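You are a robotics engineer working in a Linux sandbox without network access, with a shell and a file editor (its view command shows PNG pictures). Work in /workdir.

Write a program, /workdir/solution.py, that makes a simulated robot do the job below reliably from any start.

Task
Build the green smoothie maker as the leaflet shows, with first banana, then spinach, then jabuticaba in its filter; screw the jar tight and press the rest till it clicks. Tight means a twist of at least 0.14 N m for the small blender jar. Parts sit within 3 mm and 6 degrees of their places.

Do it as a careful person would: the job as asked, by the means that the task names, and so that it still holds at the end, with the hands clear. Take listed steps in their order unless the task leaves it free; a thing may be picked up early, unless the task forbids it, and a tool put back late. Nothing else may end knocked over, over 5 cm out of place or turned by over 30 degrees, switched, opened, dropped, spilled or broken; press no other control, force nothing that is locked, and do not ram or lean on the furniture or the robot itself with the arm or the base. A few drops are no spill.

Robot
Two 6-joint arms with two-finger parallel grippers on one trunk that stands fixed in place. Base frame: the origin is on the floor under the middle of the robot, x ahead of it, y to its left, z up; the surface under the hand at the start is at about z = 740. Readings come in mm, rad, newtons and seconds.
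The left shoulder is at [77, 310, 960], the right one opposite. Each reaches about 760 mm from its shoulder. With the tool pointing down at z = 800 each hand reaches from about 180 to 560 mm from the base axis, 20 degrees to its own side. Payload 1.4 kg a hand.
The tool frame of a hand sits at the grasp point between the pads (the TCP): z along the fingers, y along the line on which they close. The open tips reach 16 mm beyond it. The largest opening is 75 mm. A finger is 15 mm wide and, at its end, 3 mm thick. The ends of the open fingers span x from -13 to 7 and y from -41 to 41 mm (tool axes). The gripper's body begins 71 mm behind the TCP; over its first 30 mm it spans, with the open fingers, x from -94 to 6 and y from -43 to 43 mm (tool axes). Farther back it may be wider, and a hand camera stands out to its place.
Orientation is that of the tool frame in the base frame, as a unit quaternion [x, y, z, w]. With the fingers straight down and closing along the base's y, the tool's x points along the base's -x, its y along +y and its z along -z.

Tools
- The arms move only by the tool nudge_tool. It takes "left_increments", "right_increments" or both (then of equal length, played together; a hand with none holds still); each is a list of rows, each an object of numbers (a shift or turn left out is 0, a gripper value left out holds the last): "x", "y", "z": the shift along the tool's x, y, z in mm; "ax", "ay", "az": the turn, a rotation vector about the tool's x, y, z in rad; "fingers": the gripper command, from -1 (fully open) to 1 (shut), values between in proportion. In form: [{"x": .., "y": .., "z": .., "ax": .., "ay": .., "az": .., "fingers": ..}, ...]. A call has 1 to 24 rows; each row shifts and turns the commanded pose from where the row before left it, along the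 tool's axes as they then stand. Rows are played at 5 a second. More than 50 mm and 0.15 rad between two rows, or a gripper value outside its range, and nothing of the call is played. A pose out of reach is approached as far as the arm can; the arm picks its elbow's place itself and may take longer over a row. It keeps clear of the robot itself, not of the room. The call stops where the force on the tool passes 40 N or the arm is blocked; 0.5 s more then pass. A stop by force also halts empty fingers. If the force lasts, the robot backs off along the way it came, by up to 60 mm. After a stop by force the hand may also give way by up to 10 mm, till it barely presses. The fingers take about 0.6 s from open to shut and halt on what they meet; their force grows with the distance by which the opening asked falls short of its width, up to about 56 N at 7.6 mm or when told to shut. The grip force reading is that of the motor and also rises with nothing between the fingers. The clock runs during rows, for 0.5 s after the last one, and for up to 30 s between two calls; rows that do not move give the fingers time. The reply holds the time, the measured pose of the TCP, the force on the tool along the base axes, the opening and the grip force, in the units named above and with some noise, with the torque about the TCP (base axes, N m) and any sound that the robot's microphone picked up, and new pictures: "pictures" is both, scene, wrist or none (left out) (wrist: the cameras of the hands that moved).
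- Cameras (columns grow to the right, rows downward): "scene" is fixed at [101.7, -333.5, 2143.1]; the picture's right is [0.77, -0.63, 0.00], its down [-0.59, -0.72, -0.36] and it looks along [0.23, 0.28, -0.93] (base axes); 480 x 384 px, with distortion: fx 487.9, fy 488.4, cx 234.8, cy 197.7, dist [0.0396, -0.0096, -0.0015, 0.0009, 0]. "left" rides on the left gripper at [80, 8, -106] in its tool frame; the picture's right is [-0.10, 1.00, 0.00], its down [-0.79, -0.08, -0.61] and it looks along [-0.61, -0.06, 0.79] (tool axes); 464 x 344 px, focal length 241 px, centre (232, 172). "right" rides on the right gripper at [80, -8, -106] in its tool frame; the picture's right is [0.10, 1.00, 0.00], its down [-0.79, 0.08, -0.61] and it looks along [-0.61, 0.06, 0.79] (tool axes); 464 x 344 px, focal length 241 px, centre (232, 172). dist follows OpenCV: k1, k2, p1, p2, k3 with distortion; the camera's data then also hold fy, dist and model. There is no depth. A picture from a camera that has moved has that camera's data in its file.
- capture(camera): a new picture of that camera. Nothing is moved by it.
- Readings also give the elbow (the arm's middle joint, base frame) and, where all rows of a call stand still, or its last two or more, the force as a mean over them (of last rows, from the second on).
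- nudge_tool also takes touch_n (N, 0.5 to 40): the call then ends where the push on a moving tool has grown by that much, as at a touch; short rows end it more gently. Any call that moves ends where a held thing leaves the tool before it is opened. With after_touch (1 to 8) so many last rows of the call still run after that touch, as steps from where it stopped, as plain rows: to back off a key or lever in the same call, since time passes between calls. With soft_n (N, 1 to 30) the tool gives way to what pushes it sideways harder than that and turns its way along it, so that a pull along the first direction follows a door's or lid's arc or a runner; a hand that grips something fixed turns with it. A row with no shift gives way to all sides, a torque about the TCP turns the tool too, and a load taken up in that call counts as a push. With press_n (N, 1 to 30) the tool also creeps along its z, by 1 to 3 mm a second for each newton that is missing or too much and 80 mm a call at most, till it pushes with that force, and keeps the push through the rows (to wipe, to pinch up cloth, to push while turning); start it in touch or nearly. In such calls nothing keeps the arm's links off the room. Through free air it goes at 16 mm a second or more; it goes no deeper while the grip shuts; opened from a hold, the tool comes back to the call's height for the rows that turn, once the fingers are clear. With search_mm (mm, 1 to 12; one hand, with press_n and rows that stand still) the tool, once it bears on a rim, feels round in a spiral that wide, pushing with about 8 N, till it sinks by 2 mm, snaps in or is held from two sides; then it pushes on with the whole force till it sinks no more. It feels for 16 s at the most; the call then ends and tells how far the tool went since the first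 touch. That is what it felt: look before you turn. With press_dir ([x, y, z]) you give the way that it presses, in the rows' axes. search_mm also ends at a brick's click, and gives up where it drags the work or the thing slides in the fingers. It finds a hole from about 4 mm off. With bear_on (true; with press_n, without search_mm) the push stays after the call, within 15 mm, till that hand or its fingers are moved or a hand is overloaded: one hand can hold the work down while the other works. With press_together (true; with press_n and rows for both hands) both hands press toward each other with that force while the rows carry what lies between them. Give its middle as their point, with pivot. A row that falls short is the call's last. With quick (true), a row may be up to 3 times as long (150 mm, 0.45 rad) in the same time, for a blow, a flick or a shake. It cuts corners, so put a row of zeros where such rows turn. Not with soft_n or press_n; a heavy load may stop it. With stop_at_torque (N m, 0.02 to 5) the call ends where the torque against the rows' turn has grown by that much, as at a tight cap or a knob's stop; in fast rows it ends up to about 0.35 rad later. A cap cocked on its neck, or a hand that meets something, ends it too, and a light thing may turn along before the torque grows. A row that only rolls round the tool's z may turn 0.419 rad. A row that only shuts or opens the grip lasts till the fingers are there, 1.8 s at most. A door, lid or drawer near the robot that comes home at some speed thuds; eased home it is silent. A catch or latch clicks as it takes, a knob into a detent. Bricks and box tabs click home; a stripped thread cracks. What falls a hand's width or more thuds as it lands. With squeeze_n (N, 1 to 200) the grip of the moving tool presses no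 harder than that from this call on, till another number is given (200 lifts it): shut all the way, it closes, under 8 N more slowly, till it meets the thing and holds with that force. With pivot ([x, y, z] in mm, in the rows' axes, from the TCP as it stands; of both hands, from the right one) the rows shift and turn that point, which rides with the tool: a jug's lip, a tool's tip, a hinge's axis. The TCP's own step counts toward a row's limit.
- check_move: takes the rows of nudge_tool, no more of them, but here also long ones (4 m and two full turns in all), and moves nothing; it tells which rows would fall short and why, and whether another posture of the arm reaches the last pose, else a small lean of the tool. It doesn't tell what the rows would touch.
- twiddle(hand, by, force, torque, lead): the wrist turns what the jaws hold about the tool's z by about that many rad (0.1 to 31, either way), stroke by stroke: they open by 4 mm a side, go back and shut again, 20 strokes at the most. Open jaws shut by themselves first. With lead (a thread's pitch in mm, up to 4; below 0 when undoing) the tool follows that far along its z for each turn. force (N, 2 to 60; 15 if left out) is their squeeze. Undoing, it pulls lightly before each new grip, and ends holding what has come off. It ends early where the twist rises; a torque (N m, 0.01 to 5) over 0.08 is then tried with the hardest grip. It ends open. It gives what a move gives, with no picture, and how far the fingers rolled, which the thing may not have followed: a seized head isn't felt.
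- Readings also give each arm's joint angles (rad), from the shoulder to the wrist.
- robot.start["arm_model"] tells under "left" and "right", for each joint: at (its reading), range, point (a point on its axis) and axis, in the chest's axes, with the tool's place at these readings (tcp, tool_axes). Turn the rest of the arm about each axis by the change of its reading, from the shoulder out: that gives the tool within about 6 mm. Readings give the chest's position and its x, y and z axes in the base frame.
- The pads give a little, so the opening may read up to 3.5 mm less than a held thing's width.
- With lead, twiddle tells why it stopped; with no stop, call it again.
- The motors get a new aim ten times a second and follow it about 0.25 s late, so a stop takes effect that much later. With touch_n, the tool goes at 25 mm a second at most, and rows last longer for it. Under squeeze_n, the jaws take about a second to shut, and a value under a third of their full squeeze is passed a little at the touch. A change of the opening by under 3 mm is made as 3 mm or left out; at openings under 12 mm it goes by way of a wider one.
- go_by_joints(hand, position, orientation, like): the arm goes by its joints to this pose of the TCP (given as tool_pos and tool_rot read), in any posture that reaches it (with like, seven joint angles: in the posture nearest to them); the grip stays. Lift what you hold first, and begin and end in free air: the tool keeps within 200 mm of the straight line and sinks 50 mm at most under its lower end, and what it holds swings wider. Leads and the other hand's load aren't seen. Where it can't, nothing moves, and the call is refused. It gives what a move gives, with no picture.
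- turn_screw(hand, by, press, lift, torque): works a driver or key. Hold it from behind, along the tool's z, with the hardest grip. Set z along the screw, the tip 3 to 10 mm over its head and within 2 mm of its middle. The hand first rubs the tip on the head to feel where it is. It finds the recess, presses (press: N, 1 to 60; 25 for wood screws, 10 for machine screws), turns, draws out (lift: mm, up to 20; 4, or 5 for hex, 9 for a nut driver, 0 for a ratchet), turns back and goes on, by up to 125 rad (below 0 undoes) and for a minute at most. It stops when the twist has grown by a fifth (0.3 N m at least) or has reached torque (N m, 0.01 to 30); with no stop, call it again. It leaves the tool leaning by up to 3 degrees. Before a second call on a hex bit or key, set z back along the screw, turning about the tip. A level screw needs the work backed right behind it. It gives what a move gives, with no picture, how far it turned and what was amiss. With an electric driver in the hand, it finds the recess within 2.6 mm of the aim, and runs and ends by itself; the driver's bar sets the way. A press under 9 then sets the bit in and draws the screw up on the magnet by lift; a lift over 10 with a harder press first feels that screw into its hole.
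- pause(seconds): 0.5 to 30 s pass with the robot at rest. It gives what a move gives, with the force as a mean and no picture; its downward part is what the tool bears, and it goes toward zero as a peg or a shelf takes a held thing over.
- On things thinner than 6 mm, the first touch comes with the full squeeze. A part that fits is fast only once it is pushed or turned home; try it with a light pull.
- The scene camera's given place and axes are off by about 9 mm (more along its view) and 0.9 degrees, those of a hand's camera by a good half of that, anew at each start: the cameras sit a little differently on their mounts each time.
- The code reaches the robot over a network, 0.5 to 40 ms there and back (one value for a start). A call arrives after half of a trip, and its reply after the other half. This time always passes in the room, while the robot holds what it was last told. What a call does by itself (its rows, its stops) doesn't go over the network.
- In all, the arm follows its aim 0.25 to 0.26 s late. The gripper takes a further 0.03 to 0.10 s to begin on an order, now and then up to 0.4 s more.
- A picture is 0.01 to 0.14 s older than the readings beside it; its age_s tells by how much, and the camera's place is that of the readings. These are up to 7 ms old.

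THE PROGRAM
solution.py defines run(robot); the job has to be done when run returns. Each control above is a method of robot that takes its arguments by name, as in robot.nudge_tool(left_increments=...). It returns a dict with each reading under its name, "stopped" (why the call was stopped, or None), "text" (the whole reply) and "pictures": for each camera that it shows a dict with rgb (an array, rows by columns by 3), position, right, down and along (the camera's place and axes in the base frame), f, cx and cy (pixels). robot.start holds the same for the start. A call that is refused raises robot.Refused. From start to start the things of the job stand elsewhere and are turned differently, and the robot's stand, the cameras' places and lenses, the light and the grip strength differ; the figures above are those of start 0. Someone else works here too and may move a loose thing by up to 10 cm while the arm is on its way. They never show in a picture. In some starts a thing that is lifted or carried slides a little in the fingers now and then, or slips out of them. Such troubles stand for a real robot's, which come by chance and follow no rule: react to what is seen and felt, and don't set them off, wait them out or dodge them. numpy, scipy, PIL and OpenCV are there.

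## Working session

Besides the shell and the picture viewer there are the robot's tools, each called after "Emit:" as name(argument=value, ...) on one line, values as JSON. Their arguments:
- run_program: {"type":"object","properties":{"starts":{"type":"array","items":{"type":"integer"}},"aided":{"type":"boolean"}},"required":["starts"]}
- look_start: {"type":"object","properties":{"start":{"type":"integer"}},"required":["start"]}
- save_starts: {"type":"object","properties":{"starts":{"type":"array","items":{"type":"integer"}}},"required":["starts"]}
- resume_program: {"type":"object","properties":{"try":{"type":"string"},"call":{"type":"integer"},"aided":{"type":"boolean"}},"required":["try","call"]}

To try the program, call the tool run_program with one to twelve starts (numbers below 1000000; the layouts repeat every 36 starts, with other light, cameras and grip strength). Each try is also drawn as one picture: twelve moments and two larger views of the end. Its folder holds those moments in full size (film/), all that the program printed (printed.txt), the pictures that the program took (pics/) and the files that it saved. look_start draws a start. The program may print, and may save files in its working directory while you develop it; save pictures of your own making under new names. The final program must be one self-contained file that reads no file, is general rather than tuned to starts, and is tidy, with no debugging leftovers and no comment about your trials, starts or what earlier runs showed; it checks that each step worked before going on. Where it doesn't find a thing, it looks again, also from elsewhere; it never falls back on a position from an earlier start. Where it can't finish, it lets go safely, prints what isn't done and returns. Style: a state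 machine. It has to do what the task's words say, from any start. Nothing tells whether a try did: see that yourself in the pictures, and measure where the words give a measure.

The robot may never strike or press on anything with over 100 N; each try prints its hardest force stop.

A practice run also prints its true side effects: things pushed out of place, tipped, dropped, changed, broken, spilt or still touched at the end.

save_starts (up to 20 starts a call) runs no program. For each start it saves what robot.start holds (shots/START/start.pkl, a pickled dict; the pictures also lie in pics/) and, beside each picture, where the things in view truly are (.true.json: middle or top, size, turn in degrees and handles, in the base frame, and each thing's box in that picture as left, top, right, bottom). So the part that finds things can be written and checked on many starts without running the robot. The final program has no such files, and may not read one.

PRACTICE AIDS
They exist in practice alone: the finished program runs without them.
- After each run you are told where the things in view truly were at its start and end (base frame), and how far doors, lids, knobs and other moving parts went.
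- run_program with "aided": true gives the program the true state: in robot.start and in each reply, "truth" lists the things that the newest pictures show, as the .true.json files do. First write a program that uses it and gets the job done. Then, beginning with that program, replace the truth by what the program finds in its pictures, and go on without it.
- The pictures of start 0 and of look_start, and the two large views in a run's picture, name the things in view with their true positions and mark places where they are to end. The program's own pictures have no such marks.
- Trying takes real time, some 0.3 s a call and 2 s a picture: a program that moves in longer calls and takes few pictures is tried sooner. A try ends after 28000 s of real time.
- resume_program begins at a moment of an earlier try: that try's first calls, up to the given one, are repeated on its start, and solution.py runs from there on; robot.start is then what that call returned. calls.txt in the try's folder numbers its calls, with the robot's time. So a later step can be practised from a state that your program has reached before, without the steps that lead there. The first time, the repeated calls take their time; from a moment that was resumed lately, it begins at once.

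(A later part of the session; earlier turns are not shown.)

Emit:
run_program(starts=[3635,4320,4323,4326,4328,4334,4342,4344,4348,4350,4355], aided=false)

```text
start 3635: the program ran to its end; ended at 1396 s after 900 calls; force stops 0; side effects: none; picture: runs/071_start3635/film.png
truly, at the start (base frame, mm): green motor base middle [549.0, 29.0, 793.0], turned -92.0 degrees; jar pad middle [436.0, 365.0, 758.0], turned -86.0 degrees; impeller plate middle [330.0, 333.0, 759.0], turned -86.0 degrees; gasket middle [445.0, 230.0, 757.0], turned -86.0 degrees; filter tube middle [463.0, -382.0, 817.0], turned -91.0 degrees; banana chunk middle [341.0, -210.0, 768.0], turned -91.0 degrees; frozen spinach ball middle [340.0, -295.0, 764.0], turned -91.0 degrees; frozen jabuticaba middle [338.0, -380.0, 763.0], turned -91.0 degrees; drive clutch middle [332.0, 197.0, 756.0], turned -86.0 degrees; jar collar middle [544.0, 372.0, 769.0], turned -86.0 degrees; small blender jar middle [545.0, -258.0, 823.0], turned -91.0 degrees; black jar lid middle [553.0, 237.0, 761.0], turned -86.0 degrees; filler cap middle [558.0, -384.0, 762.0], turned -91.0 degrees; grey draining board middle [441.0, 295.0, 747.0], turned -86.0 degrees; beige fruit board middle [445.0, -297.0, 746.0], turned -91.0 degrees
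truly, at the end (base frame, mm): green motor base middle [549.0, 29.0, 793.0], turned -93.0 degrees; impeller plate middle [552.0, 30.0, 865.0], turned -132.0 degrees; gasket middle [553.0, 30.0, 860.0], turned -113.0 degrees; filter tube middle [553.0, 31.0, 928.0], turned -46.0 degrees; banana chunk middle [554.0, 32.0, 896.0], turned -72.0 degrees; frozen spinach ball middle [553.0, 32.0, 931.0], turned -58.0 degrees; frozen jabuticaba middle [552.0, 29.0, 959.0], turned -42.0 degrees; jar collar middle [553.0, 29.0, 859.0], turned -129.0 degrees; small blender jar middle [553.0, 10.0, 938.0], turned -92.0 degrees; black jar lid middle [553.0, 29.0, 1018.0], turned -109.0 degrees; filler cap middle [553.0, 29.0, 1034.0], turned -47.0 degrees; grey draining board middle [441.0, 295.0, 747.0], turned -86.0 degrees; beige fruit board middle [445.0, -297.0, 746.0], turned -91.0 degrees
insert: the jabuticaba is not seen in the fingers
The smoothie maker is built.

start 4320: the program ran to its end; ended at 1422 s after 930 calls; force stops 0; side effects: none; picture: runs/071_start4320/film.png
truly, at the start (base frame, mm): green motor base middle [550.0, 0.0, 793.0], turned -57.0 degrees; jar pad middle [435.0, 355.0, 758.0], turned -92.0 degrees; impeller plate middle [326.0, 335.0, 759.0], turned -92.0 degrees; gasket middle [430.0, 221.0, 757.0], turned -92.0 degrees; filter tube middle [471.0, -379.0, 817.0], turned -85.0 degrees; banana chunk middle [331.0, -221.0, 768.0], turned -85.0 degrees; frozen spinach ball middle [339.0, -306.0, 764.0], turned -85.0 degrees; frozen jabuticaba middle [346.0, -390.0, 763.0], turned -85.0 degrees; drive clutch middle [314.0, 200.0, 756.0], turned -92.0 degrees; jar collar middle [543.0, 351.0, 769.0], turned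 -92.0 degrees; small blender jar middle [539.0, -247.0, 823.0], turned -85.0 degrees; black jar lid middle [537.0, 216.0, 761.0], turned -92.0 degrees; filler cap middle [566.0, -371.0, 762.0], turned -85.0 degrees; beige fruit board middle [443.0, -296.0, 746.0], turned -85.0 degrees; grey draining board middle [432.0, 286.0, 747.0], turned -92.0 degrees
truly, at the end (base frame, mm): green motor base middle [550.0, 0.0, 793.0], turned -57.0 degrees; impeller plate middle [554.0, 3.0, 865.0], turned -142.0 degrees; gasket middle [553.0, 4.0, 860.0], turned -113.0 degrees; filter tube middle [553.0, 5.0, 928.0], turned -43.0 degrees; banana chunk middle [555.0, 3.0, 896.0], turned -70.0 degrees; frozen spinach ball middle [554.0, 6.0, 931.0], turned -51.0 degrees; frozen jabuticaba middle [552.0, 2.0, 959.0], turned -38.0 degrees; jar collar middle [553.0, 2.0, 859.0], turned -136.0 degrees; small blender jar middle [562.0, -15.0, 938.0], turned -63.0 degrees; black jar lid middle [553.0, 2.0, 1018.0], turned -110.0 degrees; filler cap middle [553.0, 2.0, 1034.0], turned -46.0 degrees; grey draining board middle [432.0, 286.0, 747.0], turned -92.0 degrees; beige fruit board middle [443.0, -296.0, 746.0], turned -85.0 degrees
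check: the pad sits askew
The smoothie maker is built.

start 4323: the program ran to its end; ended at 1282 s after 834 calls; force stops 0; side effects: none; picture: runs/071_start4323/film.png
truly, at the start (base frame, mm): green motor base middle [531.0, 16.0, 793.0], turned -80.0 degrees; jar pad middle [443.0, 336.0, 758.0], turned -88.0 degrees; impeller plate middle [336.0, 308.0, 759.0], turned -88.0 degrees; gasket middle [447.0, 201.0, 757.0], turned -88.0 degrees; filter tube middle [452.0, -372.0, 817.0], turned -95.0 degrees; banana chunk middle [343.0, -192.0, 768.0], turned -95.0 degrees; frozen spinach ball middle [335.0, -277.0, 764.0], turned -95.0 degrees; frozen jabuticaba middle [328.0, -361.0, 763.0], turned -95.0 degrees; drive clutch middle [333.0, 173.0, 756.0], turned -88.0 degrees; jar collar middle [551.0, 339.0, 769.0], turned -88.0 degrees; small blender jar middle [543.0, -254.0, 823.0], turned -95.0 degrees; black jar lid middle [555.0, 204.0, 761.0], turned -88.0 degrees; filler cap middle [547.0, -381.0, 762.0], turned -95.0 degrees; beige fruit board middle [440.0, -286.0, 746.0], turned -95.0 degrees; grey draining board middle [445.0, 266.0, 747.0], turned -88.0 degrees
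truly, at the end (base frame, mm): green motor base middle [530.0, 16.0, 793.0], turned -80.0 degrees; gasket middle [534.0, 18.0, 860.0], turned -107.0 degrees; filter tube middle [535.0, 19.0, 928.0], turned -52.0 degrees; banana chunk middle [534.0, 20.0, 896.0], turned -81.0 degrees; frozen spinach ball middle [534.0, 18.0, 931.0], turned -65.0 degrees; frozen jabuticaba middle [536.0, 17.0, 959.0], turned -49.0 degrees; jar collar middle [534.0, 17.0, 859.0], turned -124.0 degrees; small blender jar middle [538.0, -2.0, 938.0], turned -78.0 degrees; black jar lid middle [534.0, 17.0, 1018.0], turned -108.0 degrees; filler cap middle [534.0, 17.0, 1034.0], turned -51.0 degrees; grey draining board middle [445.0, 266.0, 747.0], turned -88.0 degrees; beige fruit board middle [440.0, -286.0, 746.0], turned -95.0 degrees
The smoothie maker is built.

start 4326: the program ran to its end; ended at 1414 s after 907 calls; force stops 0; side effects: none; picture: runs/071_start4326/film.png
truly, at the start (base frame, mm): green motor base middle [548.0, -24.0, 793.0], turned -82.0 degrees; jar pad middle [464.0, 385.0, 758.0], turned -93.0 degrees; impeller plate middle [355.0, 365.0, 759.0], turned -93.0 degrees; gasket middle [458.0, 250.0, 757.0], turned -93.0 degrees; filter tube middle [475.0, -368.0, 817.0], turned -84.0 degrees; banana chunk middle [334.0, -211.0, 768.0], turned -84.0 degrees; frozen spinach ball middle [342.0, -296.0, 764.0], turned -84.0 degrees; frozen jabuticaba middle [351.0, -380.0, 763.0], turned -84.0 degrees; drive clutch middle [341.0, 231.0, 756.0], turned -93.0 degrees; jar collar middle [572.0, 380.0, 769.0], turned -93.0 degrees; small blender jar middle [542.0, -235.0, 823.0], turned -84.0 degrees; black jar lid middle [565.0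, 245.0, 761.0], turned -93.0 degrees; filler cap middle [570.0, -359.0, 762.0], turned -84.0 degrees; beige fruit board middle [447.0, -285.0, 746.0], turned -84.0 degrees; grey draining board middle [461.0, 315.0, 747.0], turned -93.0 degrees
truly, at the end (base frame, mm): green motor base middle [548.0, -24.0, 793.0], turned -82.0 degrees; gasket middle [552.0, -23.0, 860.0], turned -127.0 degrees; filter tube middle [550.0, -24.0, 928.0], turned -45.0 degrees; banana chunk middle [550.0, -24.0, 896.0], turned -72.0 degrees; frozen spinach ball middle [549.0, -25.0, 931.0], turned -56.0 degrees; frozen jabuticaba middle [553.0, -23.0, 959.0], turned -40.0 degrees; jar collar middle [552.0, -24.0, 859.0], turned -137.0 degrees; small blender jar middle [555.0, -43.0, 938.0], turned -83.0 degrees; black jar lid middle [552.0, -24.0, 1018.0], turned -119.0 degrees; filler cap middle [552.0, -24.0, 1034.0], turned -49.0 degrees; beige fruit board middle [447.0, -285.0, 746.0], turned -84.0 degrees; grey draining board middle [461.0, 315.0, 747.0], turned -93.0 degrees
The smoothie maker is built.

start 4328: the program ran to its end; ended at 1152 s after 723 calls; force stops 0; side effects: none; picture: runs/071_start4328/film.png
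truly, at the start (base frame, mm): green motor base middle [532.0, 25.0, 793.0], turned -71.0 degrees; jar pad middle [431.0, 358.0, 758.0], turned -87.0 degrees; impeller plate middle [325.0, 327.0, 759.0], turned -87.0 degrees; gasket middle [438.0, 223.0, 757.0], turned -87.0 degrees; filter tube middle [484.0, -384.0, 817.0], turned -89.0 degrees; banana chunk middle [357.0, -216.0, 768.0], turned -89.0 degrees; frozen spinach ball middle [358.0, -301.0, 764.0], turned -89.0 degrees; frozen jabuticaba middle [359.0, -386.0, 763.0], turned -89.0 degrees; drive clutch middle [325.0, 192.0, 756.0], turned -87.0 degrees; jar collar middle [539.0, 364.0, 769.0], turned -87.0 degrees; small blender jar middle [563.0, -258.0, 823.0], turned -89.0 degrees; black jar lid middle [546.0, 229.0, 761.0], turned -87.0 degrees; filler cap middle [579.0, -384.0, 762.0], turned -89.0 degrees; beige fruit board middle [463.0, -300.0, 746.0], turned -89.0 degrees; grey draining board middle [435.0, 288.0, 747.0], turned -87.0 degrees
truly, at the end (base frame, mm): green motor base middle [532.0, 25.0, 793.0], turned -71.0 degrees; gasket middle [535.0, 27.0, 860.0], turned -118.0 degrees; filter tube middle [534.0, 27.0, 928.0], turned -43.0 degrees; banana chunk middle [534.0, 26.0, 896.0], turned -71.0 degrees; frozen spinach ball middle [533.0, 26.0, 931.0], turned -56.0 degrees; frozen jabuticaba middle [536.0, 28.0, 959.0], turned -39.0 degrees; jar collar middle [536.0, 26.0, 859.0], turned -133.0 degrees; small blender jar middle [540.0, 8.0, 938.0], turned -76.0 degrees; black jar lid middle [536.0, 26.0, 1018.0], turned -108.0 degrees; filler cap middle [536.0, 26.0, 1034.0], turned -46.0 degrees; grey draining board middle [435.0, 288.0, 747.0], turned -87.0 degrees;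 beige fruit board middle [463.0, -300.0, 746.0], turned -89.0 degrees
The smoothie maker is built.

start 4334: the program ran to its end; ended at 1249 s after 813 calls; force stops 0; side effects: none; picture: runs/071_start4334/film.png
truly, at the start (base frame, mm): green motor base middle [568.0, 11.0, 793.0], turned -83.0 degrees; jar pad middle [444.0, 360.0, 758.0], turned -93.0 degrees; impeller plate middle [335.0, 341.0, 759.0], turned -93.0 degrees; gasket middle [436.0, 225.0, 757.0], turned -93.0 degrees; filter tube middle [478.0, -369.0, 817.0], turned -91.0 degrees; banana chunk middle [354.0, -198.0, 768.0], turned -91.0 degrees; frozen spinach ball middle [354.0, -283.0, 764.0], turned -91.0 degrees; frozen jabuticaba middle [353.0, -368.0, 763.0], turned -91.0 degrees; drive clutch middle [320.0, 207.0, 756.0], turned -93.0 degrees; jar collar middle [552.0, 353.0, 769.0], turned -93.0 degrees; small blender jar middle [559.0, -244.0, 823.0], turned -91.0 degrees; black jar lid middle [544.0, 219.0, 761.0], turned -93.0 degrees; filler cap middle [573.0, -370.0, 762.0], turned -91.0 degrees; grey draining board middle [440.0, 290.0, 747.0], turned -93.0 degrees; beige fruit board middle [459.0, -284.0, 746.0], turned -91.0 degrees
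truly, at the end (base frame, mm): green motor base middle [568.0, 11.0, 793.0], turned -83.0 degrees; impeller plate middle [572.0, 11.0, 865.0], turned -140.0 degrees; gasket middle [573.0, 13.0, 860.0], turned -117.0 degrees; filter tube middle [574.0, 13.0, 928.0], turned -50.0 degrees; banana chunk middle [576.0, 14.0, 896.0], turned -77.0 degrees; frozen spinach ball middle [574.0, 13.0, 931.0], turned -61.0 degrees; frozen jabuticaba middle [572.0, 13.0, 959.0], turned -47.0 degrees; jar collar middle [572.0, 11.0, 859.0], turned -134.0 degrees; small blender jar middle [575.0, -8.0, 938.0], turned -81.0 degrees; black jar lid middle [572.0, 11.0, 1018.0], turned -113.0 degrees; filler cap middle [572.0, 11.0, 1034.0], turned -52.0 degrees; grey draining board middle [440.0, 290.0, 747.0], turned -93.0 degrees; beige fruit board middle [459.0, -284.0, 746.0], turned -91.0 degrees
The smoothie maker is built.

start 4342: the program ran to its end; ended at 1285 s after 816 calls; force stops 0; side effects: none; picture: runs/071_start4342/film.png
truly, at the start (base frame, mm): green motor base middle [565.0, 63.0, 793.0], turned -93.0 degrees; jar pad middle [461.0, 373.0, 758.0], turned -92.0 degrees; impeller plate middle [352.0, 351.0, 759.0], turned -92.0 degrees; gasket middle [457.0, 238.0, 757.0], turned -92.0 degrees; filter tube middle [479.0, -389.0, 817.0], turned -82.0 degrees; banana chunk middle [332.0, -237.0, 768.0], turned -82.0 degrees; frozen spinach ball middle [344.0, -321.0, 764.0], turned -82.0 degrees; frozen jabuticaba middle [355.0, -406.0, 763.0], turned -82.0 degrees; drive clutch middle [342.0, 217.0, 756.0], turned -92.0 degrees; jar collar middle [569.0, 370.0, 769.0], turned -92.0 degrees; small blender jar middle [541.0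, -254.0, 823.0], turned -82.0 degrees; black jar lid middle [565.0, 235.0, 761.0], turned -92.0 degrees; filler cap middle [573.0, -376.0, 762.0], turned -82.0 degrees; beige fruit board middle [448.0, -307.0, 746.0], turned -82.0 degrees; grey draining board middle [459.0, 303.0, 747.0], turned -92.0 degrees
truly, at the end (base frame, mm): green motor base middle [565.0, 63.0, 793.0], turned -93.0 degrees; gasket middle [569.0, 63.0, 860.0], turned -108.0 degrees; filter tube middle [568.0, 63.0, 928.0], turned -34.0 degrees; banana chunk middle [569.0, 64.0, 896.0], turned -106.0 degrees; frozen spinach ball middle [567.0, 63.0, 931.0], turned -44.0 degrees; frozen jabuticaba middle [570.0, 64.0, 959.0], turned -28.0 degrees; jar collar middle [569.0, 63.0, 859.0], turned -124.0 degrees; small blender jar middle [570.0, 44.0, 938.0], turned -88.0 degrees; black jar lid middle [569.0, 63.0, 1018.0], turned -108.0 degrees; filler cap middle [569.0, 63.0, 1034.0], turned -39.0 degrees; grey draining board middle [459.0, 303.0, 747.0], turned -92.0 degrees; beige fruit board middle [448.0, -307.0, 746.0], turned -82.0 degrees
grasp: the right arm fell short: row 14 (row 14: the arm would meet the robot's body; short by 8.0 mm and 0.0 rad)
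The smoothie maker is built.

start 4344: the program ran to its end; ended at 1208 s after 786 calls; force stops 0; side effects: none; picture: runs/071_start4344/film.png
truly, at the start (base frame, mm): green motor base middle [514.0, -8.0, 793.0], turned -127.0 degrees; jar pad middle [442.0, 355.0, 758.0], turned -89.0 degrees; impeller plate middle [334.0, 329.0, 759.0], turned -89.0 degrees; gasket middle [444.0, 220.0, 757.0], turned -89.0 degrees; filter tube middle [476.0, -370.0, 817.0], turned -87.0 degrees; banana chunk middle [342.0, -207.0, 768.0], turned -87.0 degrees; frozen spinach ball middle [347.0, -292.0, 764.0], turned -87.0 degrees; frozen jabuticaba middle [351.0, -376.0, 763.0], turned -87.0 degrees; drive clutch middle [329.0, 193.0, 756.0], turned -89.0 degrees; jar collar middle [550.0, 356.0, 769.0], turned -89.0 degrees; small blender jar middle [549.0, -240.0, 823.0], turned -87.0 degrees; black jar lid middle [552.0, 221.0, 761.0], turned -89.0 degrees; filler cap middle [571.0, -365.0, 762.0], turned -87.0 degrees; beige fruit board middle [452.0, -286.0, 746.0], turned -87.0 degrees; grey draining board middle [443.0, 285.0, 747.0], turned -89.0 degrees
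truly, at the end (base frame, mm): green motor base middle [513.0, -8.0, 793.0], turned -128.0 degrees; gasket middle [516.0, -9.0, 860.0], turned -122.0 degrees; filter tube middle [514.0, -9.0, 928.0], turned -43.0 degrees; banana chunk middle [513.0, -8.0, 896.0], turned -59.0 degrees; frozen spinach ball middle [513.0, -9.0, 931.0], turned -57.0 degrees; frozen jabuticaba middle [517.0, -9.0, 959.0], turned -39.0 degrees; jar collar middle [517.0, -10.0, 859.0], turned -135.0 degrees; small blender jar middle [505.0, -26.0, 938.0], turned -126.0 degrees; black jar lid middle [517.0, -10.0, 1018.0], turned -114.0 degrees; filler cap middle [517.0, -10.0, 1034.0], turned -47.0 degrees; grey draining board middle [443.0, 285.0, 747.0], turned -89.0 degrees; beige fruit board middle [452.0, -286.0, 746.0], turned -87.0 degrees
The smoothie maker is built.

start 4348: the program ran to its end; ended at 1183 s after 762 calls; force stops 0; side effects: none; picture: runs/071_start4348/film.png
truly, at the start (base frame, mm): green motor base middle [559.0, 25.0, 793.0], turned -123.0 degrees; jar pad middle [453.0, 385.0, 758.0], turned -83.0 degrees; impeller plate middle [348.0, 347.0, 759.0], turned -83.0 degrees; gasket middle [468.0, 251.0, 757.0], turned -83.0 degrees; filter tube middle [466.0, -370.0, 817.0], turned -94.0 degrees; banana chunk middle [352.0, -193.0, 768.0], turned -94.0 degrees; frozen spinach ball middle [347.0, -277.0, 764.0], turned -94.0 degrees; frozen jabuticaba middle [341.0, -362.0, 763.0], turned -94.0 degrees; drive clutch middle [357.0, 212.0, 756.0], turned -83.0 degrees; jar collar middle [560.0, 397.0, 769.0], turned -83.0 degrees; small blender jar middle [554.0, -250.0, 823.0], turned -94.0 degrees; black jar lid middle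 [576.0, 263.0, 761.0], turned -83.0 degrees; filler cap middle [561.0, -376.0, 762.0], turned -94.0 degrees; grey draining board middle [461.0, 315.0, 747.0], turned -83.0 degrees; beige fruit board middle [451.0, -284.0, 746.0], turned -94.0 degrees
truly, at the end (base frame, mm): green motor base middle [559.0, 25.0, 793.0], turned -123.0 degrees; impeller plate middle [563.0, 24.0, 865.0], turned -136.0 degrees; gasket middle [563.0, 24.0, 860.0], turned -117.0 degrees; filter tube middle [562.0, 25.0, 928.0], turned -50.0 degrees; banana chunk middle [562.0, 23.0, 896.0], turned -81.0 degrees; frozen spinach ball middle [563.0, 24.0, 931.0], turned -64.0 degrees; frozen jabuticaba middle [561.0, 28.0, 959.0], turned -49.0 degrees; jar collar middle [562.0, 23.0, 859.0], turned -131.0 degrees; small blender jar middle [551.0, 8.0, 938.0], turned -126.0 degrees; black jar lid middle [562.0, 23.0, 1018.0], turned -107.0 degrees; filler cap middle [562.0, 23.0, 1034.0], turned -51.0 degrees; grey draining board middle [461.0, 316.0, 747.0], turned -83.0 degrees; beige fruit board middle [451.0, -284.0, 746.0], turned -94.0 degrees
The smoothie maker is built.

start 4350: the program ran to its end; ended at 1361 s after 861 calls; force stops 0; side effects: none; picture: runs/071_start4350/film.png
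truly, at the start (base frame, mm): green motor base middle [582.0, 43.0, 793.0], turned -102.0 degrees; jar pad middle [457.0, 369.0, 758.0], turned -84.0 degrees; impeller plate middle [352.0, 333.0, 759.0], turned -84.0 degrees; gasket middle [471.0, 235.0, 757.0], turned -84.0 degrees; filter tube middle [482.0, -388.0, 817.0], turned -84.0 degrees; banana chunk middle [340.0, -233.0, 768.0], turned -84.0 degrees; frozen spinach ball middle [349.0, -317.0, 764.0], turned -84.0 degrees; frozen jabuticaba middle [358.0, -402.0, 763.0], turned -84.0 degrees; drive clutch middle [359.0, 198.0, 756.0], turned -84.0 degrees; jar collar middle [564.0, 380.0, 769.0], turned -84.0 degrees; small blender jar middle [548.0, -254.0, 823.0], turned -84.0 degrees; black jar lid middle [578.0, 246.0, 761.0], turned -84.0 degrees; filler cap middle [577.0, -378.0, 762.0], turned -84.0 degrees; grey draining board middle [464.0, 299.0, 747.0], turned -84.0 degrees; beige fruit board middle [453.0, -306.0, 746.0], turned -84.0 degrees
truly, at the end (base frame, mm): green motor base middle [583.0, 43.0, 793.0], turned -103.0 degrees; impeller plate middle [587.0, 43.0, 865.0], turned -130.0 degrees; gasket middle [587.0, 43.0, 860.0], turned -115.0 degrees; filter tube middle [586.0, 43.0, 928.0], turned -40.0 degrees; banana chunk middle [588.0, 44.0, 896.0], turned -94.0 degrees; frozen spinach ball middle [585.0, 42.0, 931.0], turned -49.0 degrees; frozen jabuticaba middle [585.0, 41.0, 959.0], turned -35.0 degrees; jar collar middle [586.0, 42.0, 859.0], turned -129.0 degrees; small blender jar middle [580.0, 24.0, 938.0], turned -110.0 degrees; black jar lid middle [586.0, 42.0, 1018.0], turned -105.0 degrees; filler cap middle [586.0, 42.0, 1034.0], turned -44.0 degrees; grey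 draining board middle [464.0, 300.0, 747.0], turned -84.0 degrees; beige fruit board middle [453.0, -306.0, 746.0], turned -84.0 degrees
The smoothie maker is built.

start 4355: the program ran to its end; ended at 1217 s after 772 calls; force stops 0; side effects: none; picture: runs/071_start4355/film.png
truly, at the start (base frame, mm): green motor base middle [549.0, 29.0, 793.0], turned -92.0 degrees; jar pad middle [437.0, 364.0, 758.0], turned -86.0 degrees; impeller plate middle [330.0, 332.0, 759.0], turned -86.0 degrees; gasket middle [445.0, 230.0, 757.0], turned -86.0 degrees; filter tube middle [463.0, -382.0, 817.0], turned -91.0 degrees; banana chunk middle [341.0, -210.0, 768.0], turned -91.0 degrees; frozen spinach ball middle [340.0, -295.0, 764.0], turned -91.0 degrees; frozen jabuticaba middle [338.0, -380.0, 763.0], turned -91.0 degrees; drive clutch middle [332.0, 197.0, 756.0], turned -86.0 degrees; jar collar middle [544.0, 372.0, 769.0], turned -86.0 degrees; small blender jar middle [545.0, -258.0, 823.0], turned -91.0 degrees; black jar lid middle [553.0, 237.0, 761.0], turned -86.0 degrees; filler cap middle [558.0, -384.0, 762.0], turned -91.0 degrees; beige fruit board middle [445.0, -297.0, 746.0], turned -91.0 degrees; grey draining board middle [441.0, 295.0, 747.0], turned -86.0 degrees
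truly, at the end (base frame, mm): green motor base middle [548.0, 29.0, 793.0], turned -94.0 degrees; gasket middle [551.0, 29.0, 860.0], turned -128.0 degrees; filter tube middle [552.0, 29.0, 928.0], turned -45.0 degrees; banana chunk middle [551.0, 28.0, 896.0], turned -75.0 degrees; frozen spinach ball middle [552.0, 29.0, 931.0], turned -58.0 degrees; frozen jabuticaba middle [554.0, 29.0, 959.0], turned -42.0 degrees; jar collar middle [552.0, 29.0, 859.0], turned -140.0 degrees; small blender jar middle [548.0, 10.0, 938.0], turned -103.0 degrees; black jar lid middle [552.0, 29.0, 1018.0], turned -107.0 degrees; filler cap middle [552.0, 29.0, 1034.0], turned -48.0 degrees; grey draining board middle [441.0, 295.0, 747.0], turned -86.0 degrees; beige fruit board middle [445.0, -297.0, 746.0], turned -91.0 degrees
The smoothie maker is built.
```

View /workdir/runs/071_start4320/film.png

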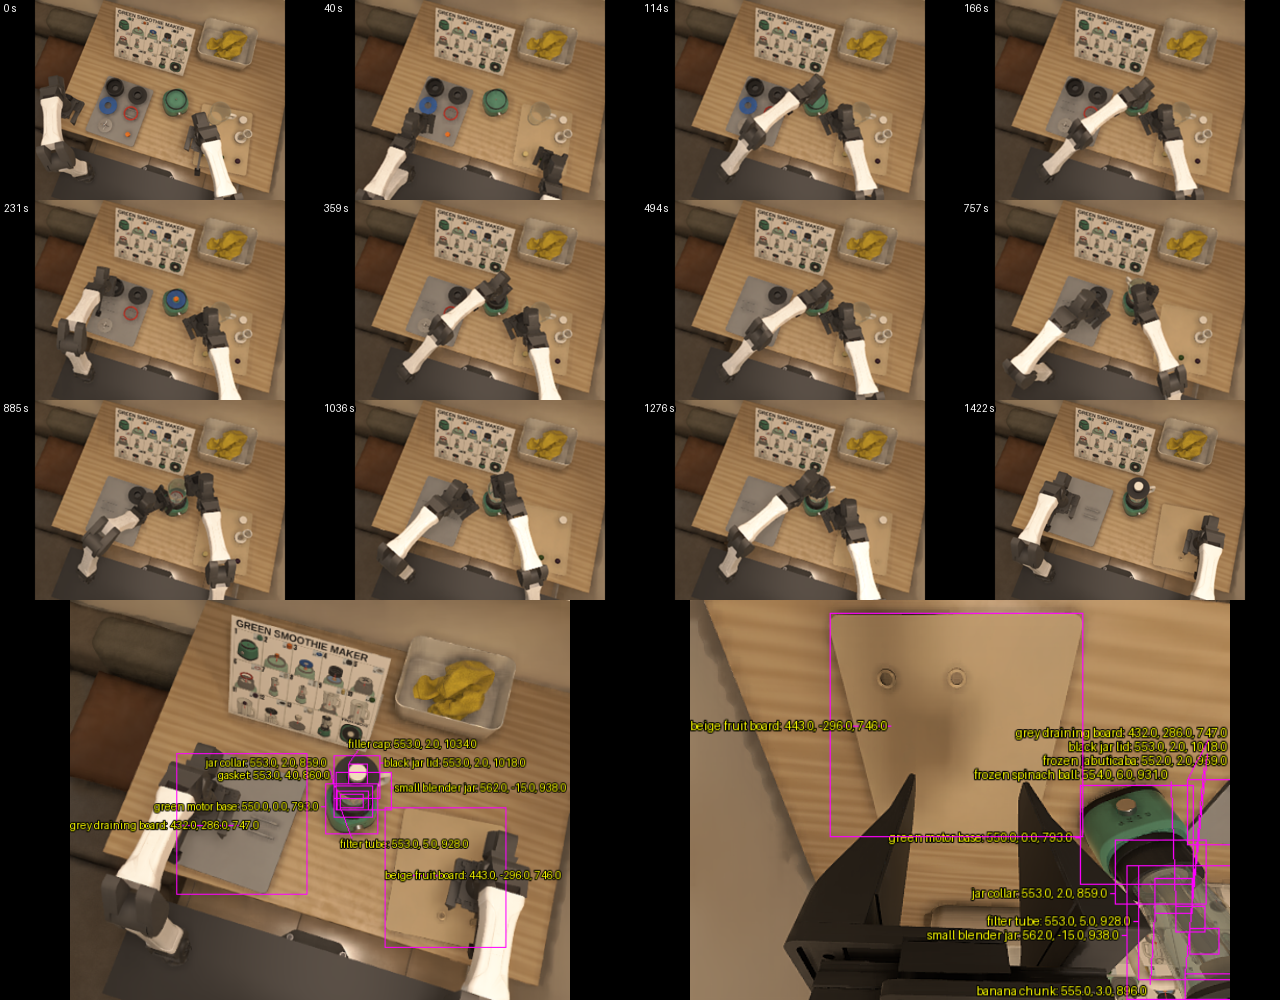

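```bash
cd /workdir && cmp solution.py runs/071_start4320/solution.py && echo "solution.py is the file that ran"; grep -n -i "trial\|start [0-9]\|run [0-9]\|debug" solution.py
```

```text
solution.py is the file that ran
```

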